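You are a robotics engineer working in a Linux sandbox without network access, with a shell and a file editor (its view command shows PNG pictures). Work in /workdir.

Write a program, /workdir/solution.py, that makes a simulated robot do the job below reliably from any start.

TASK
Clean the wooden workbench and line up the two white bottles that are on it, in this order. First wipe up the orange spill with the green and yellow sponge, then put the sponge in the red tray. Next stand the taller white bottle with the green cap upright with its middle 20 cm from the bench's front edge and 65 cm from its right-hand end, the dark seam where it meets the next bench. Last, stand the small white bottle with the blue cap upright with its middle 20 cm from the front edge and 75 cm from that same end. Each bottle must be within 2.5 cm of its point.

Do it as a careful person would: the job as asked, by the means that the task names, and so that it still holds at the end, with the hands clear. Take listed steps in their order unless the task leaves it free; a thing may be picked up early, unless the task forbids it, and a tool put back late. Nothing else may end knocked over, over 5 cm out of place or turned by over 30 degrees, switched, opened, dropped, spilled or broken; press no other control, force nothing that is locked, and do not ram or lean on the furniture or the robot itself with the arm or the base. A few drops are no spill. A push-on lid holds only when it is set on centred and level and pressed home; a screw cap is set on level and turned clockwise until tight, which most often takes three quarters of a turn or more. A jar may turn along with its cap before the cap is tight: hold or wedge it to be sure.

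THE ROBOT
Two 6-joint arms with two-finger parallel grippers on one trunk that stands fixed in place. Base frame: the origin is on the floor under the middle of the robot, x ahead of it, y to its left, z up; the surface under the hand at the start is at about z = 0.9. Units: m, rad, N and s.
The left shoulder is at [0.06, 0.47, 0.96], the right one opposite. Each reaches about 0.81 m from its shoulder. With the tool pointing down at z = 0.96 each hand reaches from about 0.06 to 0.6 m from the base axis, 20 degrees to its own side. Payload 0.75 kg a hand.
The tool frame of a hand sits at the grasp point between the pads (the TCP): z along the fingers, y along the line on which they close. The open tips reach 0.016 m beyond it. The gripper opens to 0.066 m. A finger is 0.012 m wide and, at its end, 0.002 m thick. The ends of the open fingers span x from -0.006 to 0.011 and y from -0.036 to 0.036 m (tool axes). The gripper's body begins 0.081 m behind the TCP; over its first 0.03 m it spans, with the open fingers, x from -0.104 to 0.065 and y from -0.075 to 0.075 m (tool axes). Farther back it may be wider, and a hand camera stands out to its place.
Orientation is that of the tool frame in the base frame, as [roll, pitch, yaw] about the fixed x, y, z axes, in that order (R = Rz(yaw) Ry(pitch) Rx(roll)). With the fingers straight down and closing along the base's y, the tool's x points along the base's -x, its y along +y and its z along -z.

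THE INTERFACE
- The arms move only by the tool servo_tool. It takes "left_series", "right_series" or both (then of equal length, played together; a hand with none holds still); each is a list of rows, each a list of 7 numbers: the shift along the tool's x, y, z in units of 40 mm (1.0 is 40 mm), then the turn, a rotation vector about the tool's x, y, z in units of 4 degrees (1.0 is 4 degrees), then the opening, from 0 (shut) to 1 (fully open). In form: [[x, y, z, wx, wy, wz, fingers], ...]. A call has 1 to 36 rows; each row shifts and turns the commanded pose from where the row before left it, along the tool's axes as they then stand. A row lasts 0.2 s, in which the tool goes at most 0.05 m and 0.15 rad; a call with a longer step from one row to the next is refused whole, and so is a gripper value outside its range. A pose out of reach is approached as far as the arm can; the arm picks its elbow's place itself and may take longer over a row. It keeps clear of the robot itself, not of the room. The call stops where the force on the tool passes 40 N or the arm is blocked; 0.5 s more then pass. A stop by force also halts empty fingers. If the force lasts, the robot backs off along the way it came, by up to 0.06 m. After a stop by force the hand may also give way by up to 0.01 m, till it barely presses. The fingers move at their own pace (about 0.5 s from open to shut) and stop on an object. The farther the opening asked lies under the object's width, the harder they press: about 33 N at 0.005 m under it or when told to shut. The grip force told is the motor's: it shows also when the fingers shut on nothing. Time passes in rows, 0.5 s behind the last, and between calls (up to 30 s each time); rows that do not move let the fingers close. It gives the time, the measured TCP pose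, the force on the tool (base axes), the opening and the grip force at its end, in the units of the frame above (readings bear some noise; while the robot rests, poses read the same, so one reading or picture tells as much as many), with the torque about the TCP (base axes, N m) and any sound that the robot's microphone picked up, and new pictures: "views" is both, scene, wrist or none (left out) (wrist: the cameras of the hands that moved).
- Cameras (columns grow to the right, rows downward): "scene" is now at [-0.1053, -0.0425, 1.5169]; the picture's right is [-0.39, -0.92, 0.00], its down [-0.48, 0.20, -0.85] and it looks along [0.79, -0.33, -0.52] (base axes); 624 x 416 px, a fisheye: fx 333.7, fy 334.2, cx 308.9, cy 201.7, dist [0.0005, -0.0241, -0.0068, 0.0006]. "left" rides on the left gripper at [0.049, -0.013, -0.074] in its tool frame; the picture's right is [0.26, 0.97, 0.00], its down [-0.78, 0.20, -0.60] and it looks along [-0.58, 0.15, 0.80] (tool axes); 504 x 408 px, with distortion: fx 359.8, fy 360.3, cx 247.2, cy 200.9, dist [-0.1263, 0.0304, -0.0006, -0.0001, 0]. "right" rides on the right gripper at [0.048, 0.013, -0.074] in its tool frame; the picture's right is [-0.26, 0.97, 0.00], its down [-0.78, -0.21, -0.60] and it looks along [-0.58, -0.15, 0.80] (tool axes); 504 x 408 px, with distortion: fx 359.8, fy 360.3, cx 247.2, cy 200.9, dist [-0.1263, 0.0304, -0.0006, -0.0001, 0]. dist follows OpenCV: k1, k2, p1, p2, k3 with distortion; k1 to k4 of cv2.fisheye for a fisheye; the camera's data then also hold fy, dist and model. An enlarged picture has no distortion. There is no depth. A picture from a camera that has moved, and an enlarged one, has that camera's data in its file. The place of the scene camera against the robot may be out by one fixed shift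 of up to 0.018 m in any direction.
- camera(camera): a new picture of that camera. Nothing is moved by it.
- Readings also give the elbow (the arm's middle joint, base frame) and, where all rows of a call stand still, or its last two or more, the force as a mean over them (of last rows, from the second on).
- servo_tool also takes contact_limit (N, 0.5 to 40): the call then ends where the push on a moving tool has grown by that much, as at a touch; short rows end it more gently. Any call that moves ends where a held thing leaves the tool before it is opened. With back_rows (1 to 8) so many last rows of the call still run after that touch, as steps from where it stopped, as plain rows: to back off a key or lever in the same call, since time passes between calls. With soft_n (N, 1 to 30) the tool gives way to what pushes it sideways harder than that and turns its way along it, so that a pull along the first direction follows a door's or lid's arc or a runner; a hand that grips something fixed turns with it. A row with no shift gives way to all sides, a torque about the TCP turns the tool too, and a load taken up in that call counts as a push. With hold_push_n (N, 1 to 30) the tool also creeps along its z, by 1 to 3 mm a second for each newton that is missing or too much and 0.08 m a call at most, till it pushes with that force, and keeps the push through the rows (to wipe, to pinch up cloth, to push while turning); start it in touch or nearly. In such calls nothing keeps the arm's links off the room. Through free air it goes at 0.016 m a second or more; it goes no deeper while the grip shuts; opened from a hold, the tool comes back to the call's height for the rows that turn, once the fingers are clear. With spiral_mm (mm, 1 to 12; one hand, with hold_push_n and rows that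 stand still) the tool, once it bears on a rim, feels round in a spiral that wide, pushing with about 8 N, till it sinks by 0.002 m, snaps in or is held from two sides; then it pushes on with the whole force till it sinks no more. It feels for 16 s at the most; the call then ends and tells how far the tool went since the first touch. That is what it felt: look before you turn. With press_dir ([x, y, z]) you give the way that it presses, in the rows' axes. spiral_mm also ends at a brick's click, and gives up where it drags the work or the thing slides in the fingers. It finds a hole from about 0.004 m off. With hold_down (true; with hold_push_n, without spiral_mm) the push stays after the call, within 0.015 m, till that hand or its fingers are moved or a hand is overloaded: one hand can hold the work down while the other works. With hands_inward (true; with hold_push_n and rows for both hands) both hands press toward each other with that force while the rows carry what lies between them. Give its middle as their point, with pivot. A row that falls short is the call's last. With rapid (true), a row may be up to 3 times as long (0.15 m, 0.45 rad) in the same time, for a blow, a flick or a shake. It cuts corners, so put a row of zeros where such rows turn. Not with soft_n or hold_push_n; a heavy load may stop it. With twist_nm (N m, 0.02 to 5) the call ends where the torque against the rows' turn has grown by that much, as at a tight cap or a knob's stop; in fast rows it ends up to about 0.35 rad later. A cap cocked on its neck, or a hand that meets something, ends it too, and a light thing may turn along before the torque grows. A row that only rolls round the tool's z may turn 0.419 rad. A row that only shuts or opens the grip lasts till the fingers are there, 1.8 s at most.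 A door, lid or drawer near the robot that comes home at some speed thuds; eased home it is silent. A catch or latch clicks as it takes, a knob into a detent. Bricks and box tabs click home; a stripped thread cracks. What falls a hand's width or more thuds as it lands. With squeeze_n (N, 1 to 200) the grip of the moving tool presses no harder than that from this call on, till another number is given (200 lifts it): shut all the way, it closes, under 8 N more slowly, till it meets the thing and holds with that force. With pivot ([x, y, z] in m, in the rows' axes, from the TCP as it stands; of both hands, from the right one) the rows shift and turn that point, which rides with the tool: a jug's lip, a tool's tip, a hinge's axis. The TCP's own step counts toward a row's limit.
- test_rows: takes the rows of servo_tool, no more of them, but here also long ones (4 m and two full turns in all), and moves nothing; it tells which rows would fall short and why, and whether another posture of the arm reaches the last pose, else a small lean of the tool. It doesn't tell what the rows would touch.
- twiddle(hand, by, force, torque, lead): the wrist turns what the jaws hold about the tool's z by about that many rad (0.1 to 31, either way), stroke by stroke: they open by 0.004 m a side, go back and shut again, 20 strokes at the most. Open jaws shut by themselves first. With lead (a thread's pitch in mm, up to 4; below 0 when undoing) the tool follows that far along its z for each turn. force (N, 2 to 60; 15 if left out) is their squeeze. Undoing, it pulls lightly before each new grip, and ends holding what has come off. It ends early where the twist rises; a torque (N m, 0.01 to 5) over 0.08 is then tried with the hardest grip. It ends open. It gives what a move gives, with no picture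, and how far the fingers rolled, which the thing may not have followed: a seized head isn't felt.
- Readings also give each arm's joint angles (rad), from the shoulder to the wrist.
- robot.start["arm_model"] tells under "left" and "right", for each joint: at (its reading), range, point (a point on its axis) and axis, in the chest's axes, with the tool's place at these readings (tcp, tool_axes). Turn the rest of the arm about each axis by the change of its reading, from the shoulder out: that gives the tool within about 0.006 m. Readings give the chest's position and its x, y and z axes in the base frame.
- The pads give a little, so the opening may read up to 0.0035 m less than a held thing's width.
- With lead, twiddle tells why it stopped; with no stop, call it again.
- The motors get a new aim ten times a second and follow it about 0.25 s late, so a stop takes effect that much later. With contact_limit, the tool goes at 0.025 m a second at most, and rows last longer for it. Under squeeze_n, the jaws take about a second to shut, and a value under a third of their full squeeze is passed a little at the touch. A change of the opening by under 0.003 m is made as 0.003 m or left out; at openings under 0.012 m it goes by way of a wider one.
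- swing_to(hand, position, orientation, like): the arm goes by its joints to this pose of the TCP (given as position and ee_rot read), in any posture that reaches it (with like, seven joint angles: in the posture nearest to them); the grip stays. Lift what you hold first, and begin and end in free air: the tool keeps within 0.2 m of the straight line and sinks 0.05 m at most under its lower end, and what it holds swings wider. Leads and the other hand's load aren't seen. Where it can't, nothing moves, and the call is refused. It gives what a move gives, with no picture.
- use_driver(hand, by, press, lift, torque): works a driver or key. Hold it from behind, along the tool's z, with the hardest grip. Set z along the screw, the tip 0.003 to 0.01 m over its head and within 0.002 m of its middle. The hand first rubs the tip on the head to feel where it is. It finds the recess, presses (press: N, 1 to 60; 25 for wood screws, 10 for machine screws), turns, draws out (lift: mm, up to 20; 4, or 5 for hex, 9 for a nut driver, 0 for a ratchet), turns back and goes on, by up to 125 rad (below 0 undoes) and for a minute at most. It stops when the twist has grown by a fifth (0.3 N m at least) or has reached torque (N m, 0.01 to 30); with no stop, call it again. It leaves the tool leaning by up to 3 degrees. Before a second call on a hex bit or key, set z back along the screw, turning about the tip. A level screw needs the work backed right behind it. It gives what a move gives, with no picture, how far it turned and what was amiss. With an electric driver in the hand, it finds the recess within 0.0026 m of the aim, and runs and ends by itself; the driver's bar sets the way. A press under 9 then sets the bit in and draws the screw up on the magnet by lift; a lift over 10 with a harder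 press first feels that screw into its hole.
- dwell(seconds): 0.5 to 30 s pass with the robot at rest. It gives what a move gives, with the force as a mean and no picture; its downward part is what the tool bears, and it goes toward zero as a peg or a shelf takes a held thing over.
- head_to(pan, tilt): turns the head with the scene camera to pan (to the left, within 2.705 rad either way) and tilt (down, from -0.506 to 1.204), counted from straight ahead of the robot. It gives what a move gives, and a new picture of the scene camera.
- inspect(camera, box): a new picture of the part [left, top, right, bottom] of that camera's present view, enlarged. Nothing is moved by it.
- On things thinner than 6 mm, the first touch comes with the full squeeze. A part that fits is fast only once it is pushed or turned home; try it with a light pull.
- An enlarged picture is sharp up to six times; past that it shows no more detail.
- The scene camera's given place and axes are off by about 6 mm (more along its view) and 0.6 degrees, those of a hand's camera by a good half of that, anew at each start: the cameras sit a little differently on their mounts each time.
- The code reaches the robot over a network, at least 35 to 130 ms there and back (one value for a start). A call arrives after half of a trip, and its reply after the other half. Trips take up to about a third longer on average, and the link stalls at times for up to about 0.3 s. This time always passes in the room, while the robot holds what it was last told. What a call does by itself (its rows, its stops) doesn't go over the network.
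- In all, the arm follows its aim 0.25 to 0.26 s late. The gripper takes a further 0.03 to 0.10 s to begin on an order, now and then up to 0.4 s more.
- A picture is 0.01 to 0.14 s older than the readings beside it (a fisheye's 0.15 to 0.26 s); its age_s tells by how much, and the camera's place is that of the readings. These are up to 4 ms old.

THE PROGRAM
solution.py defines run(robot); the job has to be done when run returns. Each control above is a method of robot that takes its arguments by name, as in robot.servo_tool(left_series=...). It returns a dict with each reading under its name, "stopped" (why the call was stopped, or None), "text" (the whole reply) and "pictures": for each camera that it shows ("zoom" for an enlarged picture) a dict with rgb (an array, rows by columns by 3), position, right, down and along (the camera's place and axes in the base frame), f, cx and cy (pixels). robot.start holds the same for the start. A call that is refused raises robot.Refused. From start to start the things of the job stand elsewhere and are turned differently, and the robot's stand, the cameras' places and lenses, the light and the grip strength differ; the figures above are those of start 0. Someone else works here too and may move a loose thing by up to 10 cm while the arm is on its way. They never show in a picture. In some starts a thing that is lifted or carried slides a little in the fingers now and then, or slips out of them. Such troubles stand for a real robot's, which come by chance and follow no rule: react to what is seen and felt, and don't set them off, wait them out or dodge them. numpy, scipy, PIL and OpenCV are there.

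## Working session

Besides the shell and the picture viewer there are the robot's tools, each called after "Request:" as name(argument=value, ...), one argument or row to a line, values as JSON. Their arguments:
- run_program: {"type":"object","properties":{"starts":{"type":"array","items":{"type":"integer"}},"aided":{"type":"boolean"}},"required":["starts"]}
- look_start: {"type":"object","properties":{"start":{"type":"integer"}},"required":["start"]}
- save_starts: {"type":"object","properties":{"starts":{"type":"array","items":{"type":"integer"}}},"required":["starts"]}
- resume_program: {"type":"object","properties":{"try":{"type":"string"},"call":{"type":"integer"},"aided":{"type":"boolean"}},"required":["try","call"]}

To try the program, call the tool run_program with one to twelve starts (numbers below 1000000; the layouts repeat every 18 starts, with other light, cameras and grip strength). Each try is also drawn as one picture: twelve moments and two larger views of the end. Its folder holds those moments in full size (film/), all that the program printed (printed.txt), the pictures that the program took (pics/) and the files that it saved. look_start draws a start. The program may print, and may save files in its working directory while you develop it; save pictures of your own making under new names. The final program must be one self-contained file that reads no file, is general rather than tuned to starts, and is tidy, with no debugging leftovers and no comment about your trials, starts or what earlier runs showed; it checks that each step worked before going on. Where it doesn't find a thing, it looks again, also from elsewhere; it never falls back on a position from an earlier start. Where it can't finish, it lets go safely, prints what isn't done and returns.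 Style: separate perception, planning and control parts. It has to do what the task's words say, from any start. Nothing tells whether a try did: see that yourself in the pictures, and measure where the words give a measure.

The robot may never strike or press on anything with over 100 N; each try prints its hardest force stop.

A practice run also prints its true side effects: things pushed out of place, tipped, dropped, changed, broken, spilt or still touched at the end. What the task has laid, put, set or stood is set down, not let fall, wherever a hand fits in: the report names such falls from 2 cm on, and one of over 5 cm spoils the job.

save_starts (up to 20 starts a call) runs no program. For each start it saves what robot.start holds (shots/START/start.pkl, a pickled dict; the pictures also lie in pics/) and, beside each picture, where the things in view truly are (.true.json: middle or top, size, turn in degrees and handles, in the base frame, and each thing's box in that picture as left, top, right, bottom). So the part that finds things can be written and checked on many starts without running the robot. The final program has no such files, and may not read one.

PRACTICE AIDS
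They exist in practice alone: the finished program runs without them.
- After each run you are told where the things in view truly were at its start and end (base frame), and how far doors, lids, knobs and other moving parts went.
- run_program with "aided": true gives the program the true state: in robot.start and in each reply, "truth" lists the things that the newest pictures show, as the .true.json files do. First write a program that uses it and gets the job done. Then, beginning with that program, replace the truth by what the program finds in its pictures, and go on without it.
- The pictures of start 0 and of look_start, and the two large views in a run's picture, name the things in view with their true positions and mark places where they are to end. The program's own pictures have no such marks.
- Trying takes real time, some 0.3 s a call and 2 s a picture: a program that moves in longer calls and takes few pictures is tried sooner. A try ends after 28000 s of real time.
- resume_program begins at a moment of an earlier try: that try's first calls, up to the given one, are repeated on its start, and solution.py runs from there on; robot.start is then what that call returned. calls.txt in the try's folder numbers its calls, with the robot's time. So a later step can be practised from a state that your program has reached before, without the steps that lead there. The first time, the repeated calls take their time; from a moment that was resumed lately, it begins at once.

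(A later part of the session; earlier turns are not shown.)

```bash
cd /workdir; cat src/d_control.py; cat dev/logwrap.py
```

```text
# ======================================================================================
# Control: the head and the arms
# ======================================================================================

SHIFT_UNIT, TURN_UNIT = 0.04, np.radians(4)
MOST_ROWS, ROWS_PER_LEG = 36, 4


def turn_per_row(step):
    return min(4 * step + 0.02, 0.14)


class Head:
    """Takes pictures with the scene camera, whose pose is calibrated on the robot's deck."""

    def __init__(self, robot):
        self.robot = robot
        self.wide = None
        self.mount = IDENTITY

    def aim(self, pan, tilt):
        """Turns the head; returns whether the camera could be calibrated there."""
        self.wide = View(self.robot.head_to(pan=pan, tilt=tilt)["pictures"]["scene"])
        given = self.wide.camera
        true = calibrate_on_deck(self.wide)
        if true:
            self.mount = given.inverse() @ true
        self.wide.camera = given @ self.mount
        return true is not None

    def zoom(self, points):
        """An enlarged view that takes in the points."""
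        pixels = self.wide.project(points)
        low = np.clip(pixels.min(axis=0), 0, self.wide.size - 61)
        high = np.clip(pixels.max(axis=0), low + 60, self.wide.size - 1)
        reply = self.robot.inspect(camera="scene", box=[int(value) for value in (*low, *high)])
        return View(reply["pictures"]["zoom"], self.wide.camera)


class Arm:
    """Moves one hand. Its poses are the motors' readings, corrected by what its camera has seen."""

    def __init__(self, robot, side):
        self.robot, self.side = robot, side
        self.shape = ArmShape(robot.start, side)
        self.reading = robot.start
        self.opening = 1.0
        self.correction = IDENTITY
        self.camera_mount = None
        self.load = None

    def _read(self, name):
        return self.reading[f"{self.side}_{name}"]

    @property
    def motor_pose(self):
        return Pose(np.array(self._read("position"), float),
                    Rotation.from_euler("xyz", self._read("ee_rot")).as_matrix())

    @property
    def pose(self):
        return self.motor_pose @ self.correction

    @property
    def gap(self):
        return self._read("finger_gap")

    @property
    def is_gripping(self):
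        return self.gap > 0.012 and self._read("grip_force") > 2

    def _servo(self, rows, **options):
        """Plays rows; returns why they were stopped, or None."""
        series = [[float(value) for value in row] for row in rows]
        self.reading = self.robot.servo_tool(**{f"{self.side}_series": series}, **options)
        return self.reading["stopped"]

    def _rows(self, poses):
        changes = [before.inverse() @ after for before, after in zip([self.motor_pose] + poses, poses)]
        return [[*change.position / SHIFT_UNIT, *IDENTITY.rotation_to(change) / TURN_UNIT, self.opening]
                for change in changes]

    def _check_load(self):
        """Tightens the grip and makes sure that the load is still in it."""
        if self.load:
            self.set_fingers(self.opening * FULL_GAP)
            if not self.is_gripping:
                name, self.load = self.load.thing.name, None
                raise Setback(f"the {name} slipped out of the hand")

    def follow(self, waypoints, step=0.03, **options):
        """Goes through the waypoints once."""
        ahead = [waypoint @ self.correction.inverse() for waypoint in waypoints]
        for _ in range(5):
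            poses = self.motor_pose.steps_through(ahead, step, turn_per_row(step))
            rows = self._rows(poses)
            for first in range(0, len(rows), MOST_ROWS):
                stopped = self._servo(rows[first:first + MOST_ROWS], **options)
                if stopped or not self.is_gripping:
                    self._check_load()
                if stopped:
                    break
            else:
                return
            # A soft load that gives in the grip also stops the call, although it is still held.
            if "held thing" not in stopped:
                break
            distances = [self.motor_pose.distance_to(pose) for pose in poses[first:first + MOST_ROWS]]
            ahead = poses[first + np.argmin(distances):]
        raise Setback(f"the {self.side} hand was {stopped}")

    def move(self, waypoints, step=0.03, tolerance=0.008):
        """Goes through the waypoints in short legs, each of which makes up for what the soft joints fell short."""
        poses, end = self.pose.steps_through(waypoints, step, turn_per_row(step)), waypoints[-1]
        for first in range(0, len(poses), ROWS_PER_LEG):
            self.follow(poses[first:first + ROWS_PER_LEG], step)
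        for _ in range(3):
            if not self.pose.is_near(end, tolerance, 0.05):
                self.follow([end], step)
        if self.pose.distance_to(end) > 0.02:
            raise Setback(f"the {self.side} hand did not get where it should")

    def rise(self, height):
        """Goes straight up. A hand that has been pressing down first has to take its push back."""
        top = self.pose.position[2] + height
        for _ in range(6):
            missing = top - self.pose.position[2]
            if missing < 0.006:
                return
            self.follow([self.pose.shifted(missing * UP)], 0.01)

    def lower(self, end, overrun):
        """Goes down a little at a time till the load's support holds the hand up, or by the overrun past the end.

        The joints are soft, so the hand's staying behind its orders shows a touch better than its force does.
        """
        self.follow([end.shifted(0.008 * UP)], 0.008)
        stalls = 0
        for _ in range(10):
            before = self.pose.position[2] - end.position[2]
            self.follow([end.shifted((before - 0.006) * UP)], 0.003)
            height = self.pose.position[2] - end.position[2]
            stalls = stalls + 1 if before - height < 0.0025 else 0
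            if height < -overrun or stalls >= (1 if height < 0.003 else 3):
                return

    def rub(self, strokes, force):
        self.follow(strokes, 0.015, hold_push_n=force, press_dir=list(-UP @ self.motor_pose.axes))

    def set_fingers(self, gap):
        self.opening = gap / FULL_GAP
        for _ in range(4):
            if not self._servo([[0] * 6 + [self.opening]] * 2):
                return

    def centred(self, pose):
        """The pose of a thing after the fingers have pushed it to midway between them."""
        return pose.shifted(-self.pose.inverse().apply(pose.position)[1] * self.pose.axes[:, 1])

    def grip(self, thing, pose, gap):
        self.set_fingers(gap)
        if not self.is_gripping:
            raise Setback(f"the fingers missed the {thing.name}")
        self.load = Load(thing, self.pose.inverse() @ self.centred(pose))

    def let_go(self):
        self.load = None
        if self.opening < 1:
            self.set_fingers(FULL_GAP)

    def view(self):
        """A picture from the hand's camera, placed by its calibrated mount."""
        view = View(self.robot.camera(camera=self.side)["pictures"][self.side])
        view.camera = self.motor_pose.inverse() @ view.camera
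        if self.camera_mount is None and self.gap > FULL_GAP - 0.002:
            self.camera_mount = calibrate_on_fingers(view, self.gap)
        view.camera = self.pose @ (self.camera_mount or view.camera)
        return view

    def sight(self, thing, expected, search=True):
        return sight_from_hand(self.view(), thing, expected, self.pose, self.gap, search)

    def align_with(self, thing, pose, most_shift):
        """Corrects the hand's pose by where its camera sees a thing whose pose is known."""
        seen = self.sight(thing, pose)
        hand = seen and pose @ seen.inverse() @ self.pose
        if not hand or not hand.is_near(self.pose, most_shift, 0.25):
            raise Setback(f"the hand's camera does not see the {thing.name} where it was")
        self.correction = self.motor_pose.inverse() @ hand


# ---- development log ----
import time as _time, pickle as _pickle
_run = run
_log = open('log.txt', 'w')
_NAMES = {'tall bottle': 'tyre sealant bottle', 'small bottle': 'thread lock bottle', 'sponge': 'sponge', 'red tray': 'red tray'}
def _say(*a):
    _print(*a, file=_log); _log.flush()
def _mm(v): return np.round(np.asarray(v) * 1000, 1).tolist()
def _deg(v): return np.round(np.degrees(v), 1).tolist()
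class _Proxy:
    def __init__(s, r): s.r = r; s.start = r.start; s.Refused = r.Refused; s.n = 0; s.truth = {}
    def __getattr__(s, name):
        def call(**k):
            import sys
            out = getattr(s.r, name)(**k); s.n += 1
            f = sys._getframe(1); chain = []
            while f and len(chain) < 9:
                if not f.f_code.co_name.startswith(('_', '<')): chain.append(f.f_code.co_name)
                if f.f_code.co_name in ('do', 'run'): break
                f = f.f_back
            line = f"{s.n} {name[:3]} {'<'.join([c for c in chain if c != 'follow'][:2])}"
            old = dict(s.truth)
            for t in out.get('truth', []): s.truth[t['name']] = t
            if name == 'servo_tool':
                side = 'left' if 'left_series' in k else 'right'
                line += f" {side[0]}{len(k[side + '_series'])} t{out['time_s']:.0f} p{np.round(out[side + '_position'], 3).tolist()} F{out[side + '_force']} g{out[side + '_finger_gap']:.3f}/{out[side + '_grip_force']}"
                if out['stopped']: line += ' STOP ' + str(out['stopped'])
                if 'sound' in out: line += ' SOUND ' + str(out['sound'])
            for n, tn in _NAMES.items():
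                t = s.truth.get(tn)
                if t and tn in old and (t['centre'] != old[tn]['centre'] or t.get('tilt') != old[tn].get('tilt') or t.get('top_z') != old[tn].get('top_z')):
                    line += f" | {n[:5]} {t['centre']} {t.get('tilt', t.get('top_z'))}"
            _say(line)
            return out
        return call
_sight = Arm.sight
def _sight_logged(self, thing, expected, search=True):
    seen = _sight(self, thing, expected, search)
    if seen is None: _say('    sight', thing.name, 'NONE')
    else:
        a = self.pose.axes
        _say('    sight', thing.name, 'tool-axes shift', _mm((seen.position - expected.position) @ a), 'turn', _deg(expected.rotation_to(seen) @ a), 'in-tool', _mm(self.pose.inverse().apply(seen.position)), 'corr', _mm(self.correction.position), _deg(IDENTITY.rotation_to(self.correction)))
    return seen
Arm.sight = _sight_logged
_sights = []
_sfh = sight_from_hand
def sight_from_hand(view, thing, expected, hand, gap, search=True):
    t = lambda p: (p.position, p.axes)
    _sights.append(dict(n=_proxy[0].n, pic=dict(rgb=view.rgb, position=view.camera.position, right=view.camera.axes[:, 0], down=view.camera.axes[:, 1], along=view.camera.axes[:, 2], f=view.focal[0], fy=view.focal[1], cx=view.centre[0], cy=view.centre[1], model=view.lens, dist=view.distortion), thing=thing.name, expected=t(expected), hand=t(hand), gap=gap, search=search, truth=_proxy[0].truth.get(_NAMES[thing.name])))
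    return _sfh(view, thing, expected, hand, gap, search)
_proxy = []
_print = print
def print(*a, **k):
    _print(*a, **k)
    if 'file' not in k: _say('##', *a)
_survey = Lookout.survey
def _survey_logged(self):
    _survey(self)
    c = self.scene.corner
    _say('    survey', {k.name[:5]: (np.round(p.position[:2], 3).tolist(), int(np.degrees(p.lean))) for k, p in self.scene.places.items()}, 'corner', np.round(c.position[:2], 4).tolist())
Lookout.survey = _survey_logged
MOST_ROUNDS = min(MOST_ROUNDS, 14)
def run(robot):
    _proxy.append(_Proxy(robot))
    try: _run(_proxy[0])
    finally:
        _log.close(); _pickle.dump(_sights, open('sights.pkl', 'wb'))
```

```bash
cd /workdir; cat src/e_job.py; cat dev/ev.py
```

```text
# ======================================================================================
# The job: keeping track of the things, handling them, and the steps in their order
# ======================================================================================

FROM_FRONT = 0.20
FROM_SEAM = {TALL_BOTTLE: 0.65, SMALL_BOTTLE: 0.75}
NEAR_ENOUGH = 0.013
SPONGE_GAP, WIPING_FORCE = 0.028, 3
MOST_ROUNDS = 24

HEAD_AIMS = ((-0.1, 1.14), (-0.25, 1.2), (0.05, 1.2), (-0.1, 1.0))
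WORK_AREA = [(0.2, 0, BENCH_Z), (0.66, 0, BENCH_Z), (0.4, -0.46, BENCH_Z), (0.4, 0.4, BENCH_Z)]
SEAM_AREA = list(product((0.2, 0.55), (-0.9, -0.55), (BENCH_Z,)))
THINGS = (SMALL_BOTTLE, TALL_BOTTLE, TRAY, SPONGE)
NO_POINTS = np.zeros((0, 3))


def surroundings(point, reach=0.12):
    return point * (1, 1, 0) + list(product((-reach, reach), (-reach, reach), (BENCH_Z, BENCH_Z + 0.1)))


class Lookout:
    """Keeps track of where everything is."""

    def __init__(self, head, arms):
        self.head, self.arms = head, arms
        self.scene = None
        self.seen_by_head = ()

    def _find_bench(self):
        for pan, tilt in HEAD_AIMS:
            if self.head.aim(pan, tilt):
                front = find_bench_front(self.head.wide)
                corner = front and find_bench_corner(self.head.zoom(SEAM_AREA), front)
                if corner:
                    return corner
        raise Setback("the bench's front edge and seam were not found")

    def _hidden(self, view, thing, places):
        """Where the arms or other things may cover a thing."""
        balls = np.vstack([arm.shape.balls([arm.pose])[0] for arm in self.arms])
        return arm_mask(view, balls) | cover_of(view, thing, places)

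    def _locate(self, view, places):
        """Adds the missing things that the head's view shows, each measured in a close look."""
        for thing in THINGS * 2:
            pose = None if thing in places else find_thing(view, thing, self._hidden(view, thing, places))
            if pose:
                close = self.head.zoom(surroundings(pose.position))
                places[thing] = refit(close, thing, pose, self._hidden(close, thing, places))[0]

    def _close_views(self):
        for y in (0, 0.33, -0.33):
            yield self.head.zoom(surroundings(np.array([0.42, y, BENCH_Z]), 0.21))

    def _hand_views(self):
        """Views from the sides, each with the mask of the fingers in it. The hands must be parked."""
        for arm in self.arms:
            for vantage in arm.shape.vantages:
                arm.follow([vantage])
                view = arm.view()
                fingers = finger_mask(view, arm.pose, arm.gap)
                arm.follow([arm.shape.park])
                yield view, fingers

    def survey(self):
        """Finds everything anew, with the hands parked."""
        corner = self.scene.corner if self.scene else self._find_bench()
        overview, places = self.head.zoom(WORK_AREA), {}
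        for view in chain([overview], self._close_views()):
            self._locate(view, places)
            if len(places) == len(THINGS):
                break
        self.seen_by_head = tuple(places)
        for view, fingers in self._hand_views() if len(places) < len(THINGS) else ():
            found = {thing: find_thing(view, thing, fingers) for thing in THINGS if thing not in places}
            places.update({thing: pose for thing, pose in found.items() if pose})
            if len(places) == len(THINGS):
                break
        else:
            missing = [thing.name for thing in THINGS if thing not in places]
            if missing:
                raise Setback("not found: " + ", ".join(missing))
        self.scene = Scene(corner, places, find_clutter(overview, corner, places))

    def notice_moves(self):
        """Follows up the things that have been moved since they were last seen; returns whether there are any."""
        view, before = self.head.zoom(WORK_AREA), self.scene.places
        held = {arm.load.thing: arm.pose @ arm.load.hold for arm in self.arms if arm.load}
        watched = [thing for thing in self.seen_by_head
                   if thing not in held and (thing is TRAY or not self.scene.in_tray(before[thing].position))]
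        bare = {thing: bare_share(view, thing, before[thing]) for thing in watched}
        places = {thing: pose for thing, pose in {**before, **held}.items() if bare.get(thing, 0) < 0.08}
        self._locate(view, places)
        moved = {}
        for thing in watched:
            if thing not in places and bare[thing] > 0.3:
                raise Setback(f"the {thing.name} is no longer where it was")
            if thing in places and displacement(thing, before[thing], places[thing]) > 0.012:
                moved[thing] = places[thing]
        self.scene = replace(self.scene, places={**before, **moved})
        return bool(moved)

    def find_spill(self):
        """Points all over the spill, with the hands parked."""
        overview = self.head.zoom(WORK_AREA)
        for view in chain([overview], self._close_views(), (view for view, _ in self._hand_views())):
            patches = find_orange(view, self.scene.corner, 5e-4)
            if patches:
                return patches[0]
        raise Setback("the spill was not found")

    def find_residue(self, spill):
        """The points of the bench, on and round the spill, that are orange now."""
        patches = find_orange(self.head.zoom(surroundings(spill.mean(axis=0))), self.scene.corner, 2e-5)
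        near = cKDTree(spill)
        return np.vstack([NO_POINTS] + [patch for patch in patches if near.query(patch)[0].min() < 0.015])


class Handler:
    """Takes, carries and sets down things."""

    def __init__(self, robot):
        self.arms = {side: Arm(robot, side) for side in ("left", "right")}
        self.lookout = Lookout(Head(robot), list(self.arms.values()))
        self.failed_picks = []

    def planner(self, thing=None, scene=None):
        shapes = [arm.shape for arm in self.arms.values()]
        return Planner(scene or self.lookout.scene, shapes, thing, self.failed_picks)

    def park(self, arm):
        """Draws the empty hand back and up, and takes it out of the head's view of the bench."""
        if arm.pose.position[2] < BENCH_Z + 0.17:
            arm.follow([backed(arm.pose, STANDOFF)], 0.015)
            arm.follow([arm.pose.shifted((BENCH_Z + 0.22 - arm.pose.position[2]) * UP)])
        arm.correction = IDENTITY
        if arm.pose.distance_to(arm.shape.park) > 0.03:
            way = self.lookout.scene and self.planner().route(arm.shape, arm.pose, arm.shape.park)
            arm.follow(way or [arm.shape.park])

    def clear_hands(self, shunned):
        """Sets down what is still held, away from the shunned points, and parks the hands."""
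        for arm in self.arms.values():
            if arm.load:
                self.get_rid_of_load(arm, shunned)
            arm.let_go()
            self.park(arm)

    def get_rid_of_load(self, arm, shunned):
        load = arm.load
        planner = self.planner(load.thing)
        plans = (planner.carry(arm.shape, arm.pose, load, rests) for rests in planner.ways_to_rest(shunned))
        try:
            hand, way = next(filter(None, plans))
            arm.move(way, 0.02)
        except (StopIteration, Setback):
            lowest = (arm.pose @ load.hold).apply(load.thing.skin)[:, 2].min()
            hand = arm.pose.shifted((BENCH_Z - lowest) * UP)
        if arm.load:
            self.set_down(arm, hand)

    def take(self, pick):
        """Grips and lifts a thing; returns the arm that holds it."""
        arm, thing = self.arms[pick.shape.side], pick.load.thing
        pose = self.lookout.scene.places[thing]
        self.failed_picks.append(pick)
        way = self.planner().route(pick.shape, arm.pose, backed(pick.hand, STANDOFF))
        if way is None:
            raise Setback(f"there is no free way to the {thing.name}")
        arm.move(way)
        if self.lookout.notice_moves():
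            raise Setback("something has been moved")
        arm.align_with(thing, pose, most_shift=0.035)
        arm.move([backed(pick.hand, 0.05)], 0.015, tolerance=0.004)
        arm.align_with(thing, pose, most_shift=0.012)
        if thing is SPONGE:
            self.straddle(arm, pick)
        else:
            arm.follow([pick.hand], 0.01)
        arm.grip(thing, pose, SPONGE_GAP if thing is SPONGE else 0)
        arm.rise(LIFT)
        self.failed_picks.remove(pick)
        return arm

    def straddle(self, arm, pick):
        above, beside, nudging, upright, down = self.planner(SPONGE).straddle(pick)
        arm.move([above], 0.01, tolerance=0.003)
        arm.move([beside], 0.005, tolerance=0.004)
        arm.follow([nudging, upright], 0.003)
        seen = arm.sight(SPONGE, arm.centred(self.lookout.scene.places[SPONGE]), search=False)
        if seen and seen.distance_to(arm.centred(seen)) > 0.005:
            arm.rise(LIFT)
            raise Setback("the sponge is not between the fingers")
        arm.move([down], 0.005, tolerance=0.004)

    def bring(self, arm, rests):
        """Carries the load to above one of the rests that the scene offers; returns the hand's pose to set it down."""
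        for _ in range(3):
            plan = self.planner(arm.load.thing).carry(arm.shape, arm.pose, arm.load, rests(self.lookout.scene))
            if plan is None:
                break
            hand, way = plan
            arm.move(way, 0.02)
            if not self.lookout.notice_moves():
                return hand
        raise Setback(f"there is no free way for the {arm.load.thing.name}")

    def set_down(self, arm, hand):
        if arm.load.thing is SPONGE:
            # The fingertips are kept off the support, and leave briskly so as not to hook the green layer.
            arm.lower(hand.shifted(0.005 * UP), overrun=0)
            arm.let_go()
            arm.follow([arm.pose.shifted(0.075 * UP)], 0.04)
        else:
            arm.lower(hand, overrun=0.012)
            arm.let_go()

    def choose_pick(self, thing, choose, shunned):
        """The pick that choose(planner) finds; if there is none, the thing or a bottle is first put elsewhere."""
        pick = choose(self.planner(thing))
        for mover in () if pick else dict.fromkeys((thing, SMALL_BOTTLE, TALL_BOTTLE)):
            plan = self.planner(mover).put_aside(shunned, lambda scene: choose(self.planner(thing, scene)))
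            if plan:
                arm = self.take(plan[0])
                self.set_down(arm, self.bring(arm, lambda scene: plan[1]))
                self.park(arm)
                self.lookout.survey()
                pick = choose(self.planner(thing))
                break
        if pick is None:
            raise Setback(f"no hand can bring the {thing.name} to its place")
        return pick

    def relocate(self, thing, rests, shunned):
        arm = self.take(self.choose_pick(thing, lambda planner: planner.transfer(rests(planner.scene)), shunned))
        self.set_down(arm, self.bring(arm, rests))

    def rub_over(self, arm, points):
        planner = self.planner(SPONGE)
        plan = planner.strokes(arm.shape, arm.load, points)
        way = plan and planner.route(arm.shape, arm.pose, plan[1][0].shifted(LIFT * UP), arm.load)
        if not way:
            raise Setback("there is no free way to the spill")
        strokes = plan[1]
        arm.move(way, 0.02)
        if self.lookout.notice_moves():
            raise Setback("something has been moved")
        arm.follow(strokes[:1], 0.008)
        arm.rub(strokes[1:], WIPING_FORCE)
        arm.rise(LIFT)


class Job:
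    """Looks, does the first step that is not done, and looks again, till all are done."""

    def __init__(self, robot):
        self.setbacks = (Setback, robot.Refused)
        self.handler = Handler(robot)
        self.lookout = self.handler.lookout
        self.spill = self.residue = None
        self.has_rubbed = False
        self.stood = ()

    def goal_of(self, bottle):
        return self.lookout.scene.corner.apply((FROM_FRONT, FROM_SEAM[bottle], 0))

    @property
    def kept_free(self):
        """The points where nothing is to be put aside."""
        if self.spill is None:
            return NO_POINTS
        return np.vstack([self.spill] + [self.goal_of(bottle) for bottle in BOTTLES])

    def look(self):
        self.handler.clear_hands(self.kept_free)
        self.lookout.survey()
        if self.spill is None:
            self.spill = self.residue = self.lookout.find_spill()
        elif self.has_rubbed and not self.stood:
            self.residue = self.lookout.find_residue(self.spill)

    def wipe(self):
        """Wipes till no orange is left, looking each time with the sponge over the tray, and leaves it there."""
        handler = self.handler
        pick = handler.choose_pick(SPONGE, lambda planner: planner.wiping_pick(self.residue), self.kept_free)
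        arm = handler.take(pick)
        for _ in range(3):
            handler.rub_over(arm, self.residue)
            self.has_rubbed = True
            hand = handler.bring(arm, Scene.rests_in_tray)
            self.residue = self.lookout.find_residue(self.spill)
            if not len(self.residue):
                handler.set_down(arm, hand)
                return
        raise Setback("some of the spill is left")

    def stow_sponge(self):
        self.handler.relocate(SPONGE, Scene.rests_in_tray, self.kept_free)

    def stand(self, bottle):
        self.stood = BOTTLES[:BOTTLES.index(bottle) + 1]
        self.handler.relocate(bottle, lambda scene: standing_on(self.goal_of(bottle)), self.kept_free)

    def is_wiped(self):
        return self.has_rubbed and not len(self.residue)

    def is_stowed(self):
        scene = self.lookout.scene
        return self.has_rubbed and scene.in_tray(scene.places[SPONGE].apply(SPONGE.skin), slack=0.01)

    def is_stood(self, bottle):
        """Whether the bottle has been stood in its turn and is on its point."""
        if bottle not in self.stood:
            return False
        pose = self.lookout.scene.places[bottle]
        return stands(pose) and np.linalg.norm(pose.position - self.goal_of(bottle)) < NEAR_ENOUGH

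    def open_steps(self):
        """The steps that are not done, in their order, as (words, action)."""
        steps = [("wiping up the spill", self.wipe, self.is_wiped()),
                 ("putting the sponge in the red tray", self.stow_sponge, self.is_stowed())]
        steps += [(f"standing the {bottle.name} on its point", partial(self.stand, bottle), self.is_stood(bottle))
                  for bottle in BOTTLES]
        return [(words, action) for words, action, done in steps if not done]

    def do(self):
        for rounds_left in reversed(range(MOST_ROUNDS)):
            try:
                self.look()
                steps = self.open_steps()
                if not steps:
                    print("The job is done.")
                    return
                # The last rounds only clear the hands and look.
                if rounds_left >= 2:
                    _, action = steps[0]
                    action()
            except self.setbacks as setback:
                print(f"Setback: {setback}.")
        print("Not done: " + "; ".join(words for words, _ in self.open_steps()) + ".")


def run(robot):
    Job(robot).do()
import sys,re,glob,ast,numpy as np
# lists noteworthy events of the logs of a run
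for d in sorted(sum((glob.glob(f'/workdir/runs/{a}*') for a in sys.argv[1:]),[]),key=lambda d:(d.split('/')[-1][:3],int(d.split('start')[-1]))):
    print('==',d.split('/')[-1]); last={}; released=False
    for line in open(d+'/log.txt'):
        line=line.rstrip().replace(', ',',')
        if line.startswith('##'): print('  ',line); continue
        if 'sight' in line and line.startswith('  '):
            if 'NONE' in line: print('  ',line.strip())
            else:
                sh=np.array(ast.literal_eval(re.search(r'shift (\[.*?\])',line).group(1))); tu=np.array(ast.literal_eval(re.search(r'turn (\[.*?\])',line).group(1)))
                first='corr [0.0,0.0,0.0]' in line
                if np.linalg.norm(sh)>(20 if first else 6) or np.linalg.norm(tu)>(9 if first else 5): print('  ',line.strip()[:110])
            continue
        parts=line.split(' | '); head=parts[0]; notes=[]
        if 'STOP' in head and 'held thing' not in head: notes.append(head[head.index('STOP'):][:90])
        if 'SOUND' in head: notes.append(head[head.index('SOUND'):])
        m=re.search(r'F(\[.*?\])',head)
        if m and np.linalg.norm(ast.literal_eval(m.group(1)))>37: notes.append('F'+m.group(1))
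        g=re.search(r'g([\d.]+)/([\d.]+)',head); holding=g and float(g.group(2))>2
        for p in parts[1:]:
            name=p[:5]; c=np.array(ast.literal_eval(re.search(r'(\[.*?\])',p).group(1))); x=float(p.split()[-1]) if p.split()[-1]!='None' else 0
            mv=np.linalg.norm(c-last[name]) if name in last else np.nan; last[name]=c
            if name=='red t' and not mv<0.003: notes.append(p)
            if name in('tall ','small') and (x>4 or (not holding and not mv<0.004)): notes.append(p)
            if name=='spong' and (x-c[2]>0.0235 or (not holding and not mv<0.006 and 'straddle' not in head)): notes.append(p)
        if notes: print('  ',' '.join(head.split()[:4]),'|',' | '.join(notes))
```

Request:
run_program(
  starts=[13,14,15,16,17,8],
  aided=true,
)

```text
start 13: the program ran to its end; ended at 141 s after 120 calls; force stops 0; side effects: none; picture: runs/016_start13/film.png
truly, at the start (base frame, m): sponge middle [0.268, -0.129, 0.916]; red tray middle [0.459, -0.304, 0.922], turned -109.0 degrees; tyre sealant bottle middle [0.438, 0.204, 0.965], turned 57.0 degrees; tyre bench top top [0.368, 0.02, 0.9], turned -90.0 degrees; thread lock bottle middle [0.292, 0.17, 0.945], turned 67.0 degrees; tube patch middle [0.3, -0.32, 0.901], turned 90.0 degrees; tube patch middle [0.32, -0.36, 0.901], turned 90.0 degrees; tube patch middle [0.3, -0.4, 0.901], turned 90.0 degrees; air hose middle [0.637, 0.043, 0.912]; air chuck middle [0.71, -0.085, 0.957], turned -90.0 degrees; half-filled inner tube middle [0.4, -0.58, 0.915], turned 130.0 degrees
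truly, at the end (base frame, m): sponge middle [0.469, -0.299, 0.92]; red tray middle [0.459, -0.304, 0.922], turned -109.0 degrees; tyre sealant bottle middle [0.421, -0.081, 0.965], turned 11.0 degrees; tyre bench top top [0.368, 0.02, 0.9], turned -90.0 degrees; thread lock bottle middle [0.422, 0.02, 0.945], turned 55.0 degrees; half-filled inner tube middle [0.4, -0.58, 0.915], turned 130.0 degrees; tube patch middle [0.3, -0.4, 0.901], turned 90.0 degrees; scooter wheel middle [0.37, 0.62, 0.925], turned -70.0 degrees; tube patch middle [0.32, -0.36, 0.901], turned 90.0 degrees; tube patch middle [0.3, -0.32, 0.901], turned 90.0 degrees; rubber mallet middle [0.545, 0.32, 0.929], turned 90.0 degrees; patch press start button middle [0.593, -0.6, 0.93], slid to -0.0 (shut 0.0, open 0.003); patch press power switch middle [0.58, -0.655, 0.924], turned to -0.0 degrees (shut 0.0, open 50.0); half-filled inner tube middle [0.36, -0.85, 0.915], turned 130.0 degrees
truly, parts that move: patch press start button slides from 0 (shut) to 3 (open) mm: -0 at the start, -0 to -0 on the way, -0 at the end; patch press power switch turns from 0 (shut) to 50 (open) degrees: -0 at the start, -0 to -0 on the way, -0 at the end; tyre inflator vent button slides from 0 (shut) to 3 (open) mm: -0 at the start, -0 to -0 on the way, -0 at the end; tyre inflator fill button slides from 0 (shut) to 3 (open) mm: -0 at the start, -0 to -0 on the way, -0 at the end; tyre inflator pressure dial turns from 0 (shut) to 120 (open) degrees: -0 at the start, -0 to -0 on the way, -0 at the end; bead breaker lever turns from 0 (shut) to 70 (open) degrees: -0 at the start, -0 to -0 on the way, -0 at the end; compressor power switch turns from 0 (shut) to 50 (open) degrees: -0 at the start, -0 to -0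 on the way, -0 at the end; compressor drain valve turns from 0 (shut) to 90 (open) degrees: -0 at the start, -0 to -0 on the way, -0 at the end
The job is done.

start 14: the program ran to its end; ended at 166 s after 129 calls; force stops 0; side effects: none; picture: runs/016_start14/film.png
truly, at the start (base frame, m): sponge middle [0.272, -0.129, 0.916]; red tray middle [0.442, -0.328, 0.922], turned -161.0 degrees; tyre sealant bottle middle [0.428, 0.133, 0.965], turned -65.0 degrees; tyre bench top top [0.368, 0.02, 0.9], turned -90.0 degrees; thread lock bottle middle [0.292, 0.114, 0.945], turned -82.0 degrees; tube patch middle [0.3, -0.32, 0.901], turned 90.0 degrees; tube patch middle [0.32, -0.36, 0.901], turned 90.0 degrees; tube patch middle [0.3, -0.4, 0.901], turned 90.0 degrees; air hose middle [0.637, 0.043, 0.912]; air chuck middle [0.71, -0.085, 0.957], turned -90.0 degrees
truly, at the end (base frame, m): sponge middle [0.46, -0.325, 0.92]; red tray middle [0.442, -0.328, 0.922], turned -161.0 degrees; tyre sealant bottle middle [0.418, -0.083, 0.965], turned -57.0 degrees; tyre bench top top [0.368, 0.02, 0.9], turned -90.0 degrees; thread lock bottle middle [0.42, 0.016, 0.945], turned -86.0 degrees; half-filled inner tube middle [0.4, -0.58, 0.915], turned 130.0 degrees; tube patch middle [0.3, -0.4, 0.901], turned 90.0 degrees; scooter wheel middle [0.37, 0.62, 0.925], turned -70.0 degrees; tube patch middle [0.32, -0.36, 0.901], turned 90.0 degrees; tube patch middle [0.3, -0.32, 0.901], turned 90.0 degrees; rubber mallet middle [0.545, 0.32, 0.929], turned 90.0 degrees; patch press start button middle [0.593, -0.6, 0.93], slid to -0.0 (shut 0.0, open 0.003); patch press power switch middle [0.58, -0.655, 0.924], turned to -0.0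 degrees (shut 0.0, open 50.0); half-filled inner tube middle [0.36, -0.85, 0.915], turned 130.0 degrees
truly, parts that move: patch press start button slides from 0 (shut) to 3 (open) mm: -0 at the start, -0 to -0 on the way, -0 at the end; patch press power switch turns from 0 (shut) to 50 (open) degrees: -0 at the start, -0 to -0 on the way, -0 at the end; tyre inflator vent button slides from 0 (shut) to 3 (open) mm: -0 at the start, -0 to -0 on the way, -0 at the end; tyre inflator fill button slides from 0 (shut) to 3 (open) mm: -0 at the start, -0 to -0 on the way, -0 at the end; tyre inflator pressure dial turns from 0 (shut) to 120 (open) degrees: -0 at the start, -0 to -0 on the way, -0 at the end; bead breaker lever turns from 0 (shut) to 70 (open) degrees: -0 at the start, -0 to -0 on the way, -0 at the end; compressor power switch turns from 0 (shut) to 50 (open) degrees: -0 at the start, -0 to -0 on the way, -0 at the end
The job is done.

start 15: the program ran to its end; ended at 148 s after 125 calls; force stops 0; side effects: none; picture: runs/016_start15/film.png
truly, at the start (base frame, m): sponge middle [0.313, -0.24, 0.916]; red tray middle [0.457, -0.224, 0.922], turned 85.0 degrees; tyre sealant bottle middle [0.474, 0.118, 0.965], turned -84.0 degrees; tyre bench top top [0.368, 0.02, 0.9], turned -90.0 degrees; thread lock bottle middle [0.39, 0.141, 0.945], turned -27.0 degrees; tube patch middle [0.3, -0.32, 0.901], turned 90.0 degrees; tube patch middle [0.32, -0.36, 0.901], turned 90.0 degrees; tube patch middle [0.3, -0.4, 0.901], turned 90.0 degrees; air hose middle [0.637, 0.043, 0.912]; air chuck middle [0.71, -0.085, 0.957], turned -90.0 degrees
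truly, at the end (base frame, m): sponge middle [0.461, -0.238, 0.92]; red tray middle [0.457, -0.224, 0.922], turned 85.0 degrees; tyre sealant bottle middle [0.42, -0.083, 0.965], turned -50.0 degrees; tyre bench top top [0.368, 0.02, 0.9], turned -90.0 degrees; thread lock bottle middle [0.423, 0.016, 0.945], turned -25.0 degrees; half-filled inner tube middle [0.4, -0.58, 0.915], turned 130.0 degrees; tube patch middle [0.3, -0.4, 0.901], turned 90.0 degrees; scooter wheel middle [0.37, 0.62, 0.925], turned -70.0 degrees; tube patch middle [0.32, -0.36, 0.901], turned 90.0 degrees; tube patch middle [0.3, -0.32, 0.901], turned 90.0 degrees; rubber mallet middle [0.545, 0.32, 0.929], turned 90.0 degrees; patch press start button middle [0.593, -0.6, 0.93], slid to -0.0 (shut 0.0, open 0.003); patch press power switch middle [0.58, -0.655, 0.924], turned to -0.0 degrees (shut 0.0, open 50.0); half-filled inner tube middle [0.36, -0.85, 0.915], turned 130.0 degrees
truly, parts that move: patch press start button slides from 0 (shut) to 3 (open) mm: -0 at the start, -0 to -0 on the way, -0 at the end; patch press power switch turns from 0 (shut) to 50 (open) degrees: -0 at the start, -0 to -0 on the way, -0 at the end; tyre inflator vent button slides from 0 (shut) to 3 (open) mm: -0 at the start, -0 to -0 on the way, -0 at the end; tyre inflator fill button slides from 0 (shut) to 3 (open) mm: -0 at the start, -0 to -0 on the way, -0 at the end; tyre inflator pressure dial turns from 0 (shut) to 120 (open) degrees: -0 at the start, -0 to -0 on the way, -0 at the end; bead breaker lever turns from 0 (shut) to 70 (open) degrees: -0 at the start, -0 to -0 on the way, -0 at the end; compressor power switch turns from 0 (shut) to 50 (open) degrees: -0 at the start, -0 to -0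 on the way, -0 at the end; compressor drain valve turns from 0 (shut) to 90 (open) degrees: -0 at the start, -0 to -0 on the way, -0 at the end
The job is done.

start 16: the program ran to its end; ended at 156 s after 125 calls; force stops 0; side effects: none; picture: runs/016_start16/film.png
truly, at the start (base frame, m): sponge middle [0.329, -0.211, 0.916]; red tray middle [0.476, -0.302, 0.922], turned 91.0 degrees; tyre sealant bottle middle [0.447, 0.028, 0.965], turned -124.0 degrees; tyre bench top top [0.368, -0.03, 0.9], turned -90.0 degrees; thread lock bottle middle [0.377, 0.068, 0.945], turned -97.0 degrees; tube patch middle [0.3, -0.37, 0.901], turned 90.0 degrees; tube patch middle [0.32, -0.41, 0.901], turned 90.0 degrees; tube patch middle [0.3, -0.45, 0.901], turned 90.0 degrees; air hose middle [0.637, -0.007, 0.912]; rubber mallet middle [0.545, 0.27, 0.929], turned 90.0 degrees
truly, at the end (base frame, m): sponge middle [0.477, -0.317, 0.92]; red tray middle [0.476, -0.302, 0.922], turned 91.0 degrees; tyre sealant bottle middle [0.422, -0.129, 0.965], turned -174.0 degrees; tyre bench top top [0.368, -0.03, 0.9], turned -90.0 degrees; thread lock bottle middle [0.419, -0.032, 0.945], turned -98.0 degrees; tube patch middle [0.3, -0.45, 0.901], turned 90.0 degrees; scooter wheel middle [0.37, 0.57, 0.925], turned -70.0 degrees; tube patch middle [0.32, -0.41, 0.901], turned 90.0 degrees; half-filled inner tube middle [0.4, -0.63, 0.915], turned 130.0 degrees; tube patch middle [0.3, -0.37, 0.901], turned 90.0 degrees; rubber mallet middle [0.545, 0.27, 0.929], turned 90.0 degrees; patch press start button middle [0.593, -0.65, 0.93], slid to -0.0 (shut 0.0, open 0.003); patch press power switch middle [0.58, -0.705, 0.924], turned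 to -0.0 degrees (shut 0.0, open 50.0)
truly, parts that move: patch press start button slides from 0 (shut) to 3 (open) mm: -0 at the start, -0 to -0 on the way, -0 at the end; patch press power switch turns from 0 (shut) to 50 (open) degrees: -0 at the start, -0 to -0 on the way, -0 at the end; tyre inflator vent button slides from 0 (shut) to 3 (open) mm: -0 at the start, -0 to -0 on the way, -0 at the end; tyre inflator fill button slides from 0 (shut) to 3 (open) mm: -0 at the start, -0 to -0 on the way, -0 at the end; tyre inflator pressure dial turns from 0 (shut) to 120 (open) degrees: -0 at the start, -0 to -0 on the way, -0 at the end; bead breaker lever turns from 0 (shut) to 70 (open) degrees: -0 at the start, -0 to -0 on the way, -0 at the end; compressor power switch turns from 0 (shut) to 50 (open) degrees: -0 at the start, -0 to -0 on the way, -0 at the end
The job is done.

start 17: the program ran to its end; ended at 298 s after 237 calls; force stops 0; side effects: sponge tipped; picture: runs/016_start17/film.png
truly, at the start (base frame, m): sponge middle [0.363, -0.283, 0.916]; red tray middle [0.504, -0.294, 0.922], turned 101.0 degrees; tyre sealant bottle middle [0.473, 0.062, 0.965], turned 25.0 degrees; tyre bench top top [0.418, -0.03, 0.9], turned -90.0 degrees; thread lock bottle middle [0.287, 0.089, 0.945], turned 155.0 degrees; tube patch middle [0.35, -0.37, 0.901], turned 90.0 degrees; tube patch middle [0.37, -0.41, 0.901], turned 90.0 degrees; tube patch middle [0.35, -0.45, 0.901], turned 90.0 degrees; half-filled inner tube middle [0.45, -0.63, 0.915], turned 130.0 degrees
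truly, at the end (base frame, m): sponge middle [0.455, -0.073, 0.932]; red tray middle [0.504, -0.294, 0.922], turned 101.0 degrees; tyre sealant bottle middle [0.472, 0.064, 0.965], turned 25.0 degrees; tyre bench top top [0.418, -0.03, 0.9], turned -90.0 degrees; thread lock bottle middle [0.287, 0.089, 0.945], turned 155.0 degrees; tube patch middle [0.35, -0.45, 0.901], turned 90.0 degrees; tube patch middle [0.37, -0.41, 0.901], turned 90.0 degrees; scooter wheel middle [0.42, 0.57, 0.925], turned -70.0 degrees; tube patch middle [0.35, -0.37, 0.901], turned 90.0 degrees; half-filled inner tube middle [0.45, -0.63, 0.915], turned 130.0 degrees; rubber mallet middle [0.595, 0.27, 0.929], turned 90.0 degrees
truly, parts that move: patch press start button slides from 0 (shut) to 3 (open) mm: -0 at the start, -0 to -0 on the way, -0 at the end; patch press power switch turns from 0 (shut) to 50 (open) degrees: -0 at the start, -0 to -0 on the way, -0 at the end; tyre inflator vent button slides from 0 (shut) to 3 (open) mm: -0 at the start, -0 to -0 on the way, -0 at the end; tyre inflator fill button slides from 0 (shut) to 3 (open) mm: -0 at the start, -0 to -0 on the way, -0 at the end; tyre inflator pressure dial turns from 0 (shut) to 120 (open) degrees: -0 at the start, -0 to -0 on the way, -0 at the end; bead breaker lever turns from 0 (shut) to 70 (open) degrees: -0 at the start, -0 to -0 on the way, -0 at the end
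Setback: the sponge slipped out of the hand.
Setback: the sponge slipped out of the hand.
Setback: the hand's camera does not see the sponge where it was.
Setback: the hand's camera does not see the sponge where it was.
Setback: the hand's camera does not see the sponge where it was.
Setback: the hand's camera does not see the sponge where it was.
Setback: the hand's camera does not see the sponge where it was.
Setback: the hand's camera does not see the sponge where it was.
Setback: the hand's camera does not see the sponge where it was.
Setback: the hand's camera does not see the sponge where it was.
Setback: the hand's camera does not see the sponge where it was.
Setback: the hand's camera does not see the sponge where it was.
Not done: wiping up the spill; putting the sponge in the red tray; standing the tall bottle on its point; standing the small bottle on its point.

start 8: the program ran to its end; ended at 144 s after 127 calls; force stops 0; side effects: none; picture: runs/016_start8/film.png
truly, at the start (base frame, m): sponge middle [0.316, -0.14, 0.916]; red tray middle [0.481, -0.149, 0.922], turned -180.0 degrees; tyre sealant bottle middle [0.483, 0.178, 0.965], turned -26.0 degrees; tyre bench top top [0.418, 0.07, 0.9], turned -90.0 degrees; thread lock bottle middle [0.401, 0.179, 0.945], turned -2.0 degrees; tube patch middle [0.35, -0.27, 0.901], turned 90.0 degrees; tube patch middle [0.37, -0.31, 0.901], turned 90.0 degrees; tube patch middle [0.35, -0.35, 0.901], turned 90.0 degrees; air hose middle [0.687, 0.093, 0.912]; rubber mallet middle [0.595, 0.37, 0.929], turned 90.0 degrees
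truly, at the end (base frame, m): sponge middle [0.501, -0.147, 0.92]; red tray middle [0.481, -0.149, 0.922], turned -180.0 degrees; tyre sealant bottle middle [0.469, -0.035, 0.965], turned 25.0 degrees; tyre bench top top [0.418, 0.07, 0.9], turned -90.0 degrees; thread lock bottle middle [0.468, 0.065, 0.945], turned -9.0 degrees; half-filled inner tube middle [0.45, -0.53, 0.915], turned 130.0 degrees; tube patch middle [0.35, -0.35, 0.901], turned 90.0 degrees; tube patch middle [0.37, -0.31, 0.901], turned 90.0 degrees; scooter wheel middle [0.42, 0.67, 0.925], turned -70.0 degrees; tube patch middle [0.35, -0.27, 0.901], turned 90.0 degrees; half-filled inner tube middle [0.41, -0.8, 0.915], turned 130.0 degrees; rubber mallet middle [0.595, 0.37, 0.929], turned 90.0 degrees; patch press power switch middle [0.63, -0.605, 0.924], turned to -0.0 degrees (shut 0.0, open 50.0); patch press start button middle [0.643, -0.55, 0.93], slid to -0.0 (shut 0.0, open 0.003)
truly, parts that move: patch press power switch turns from 0 (shut) to 50 (open) degrees: -0 at the start, -0 to -0 on the way, -0 at the end; patch press start button slides from 0 (shut) to 3 (open) mm: -0 at the start, -0 to -0 on the way, -0 at the end; tyre inflator vent button slides from 0 (shut) to 3 (open) mm: -0 at the start, -0 to -0 on the way, -0 at the end; tyre inflator fill button slides from 0 (shut) to 3 (open) mm: -0 at the start, -0 to -0 on the way, -0 at the end; tyre inflator pressure dial turns from 0 (shut) to 120 (open) degrees: -0 at the start, -0 to -0 on the way, -0 at the end; bead breaker lever turns from 0 (shut) to 70 (open) degrees: -0 at the start, -0 to -0 on the way, -0 at the end; compressor power switch turns from 0 (shut) to 50 (open) degrees: -0 at the start, -0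 to -0 on the way, -0 at the end
The job is done.
```

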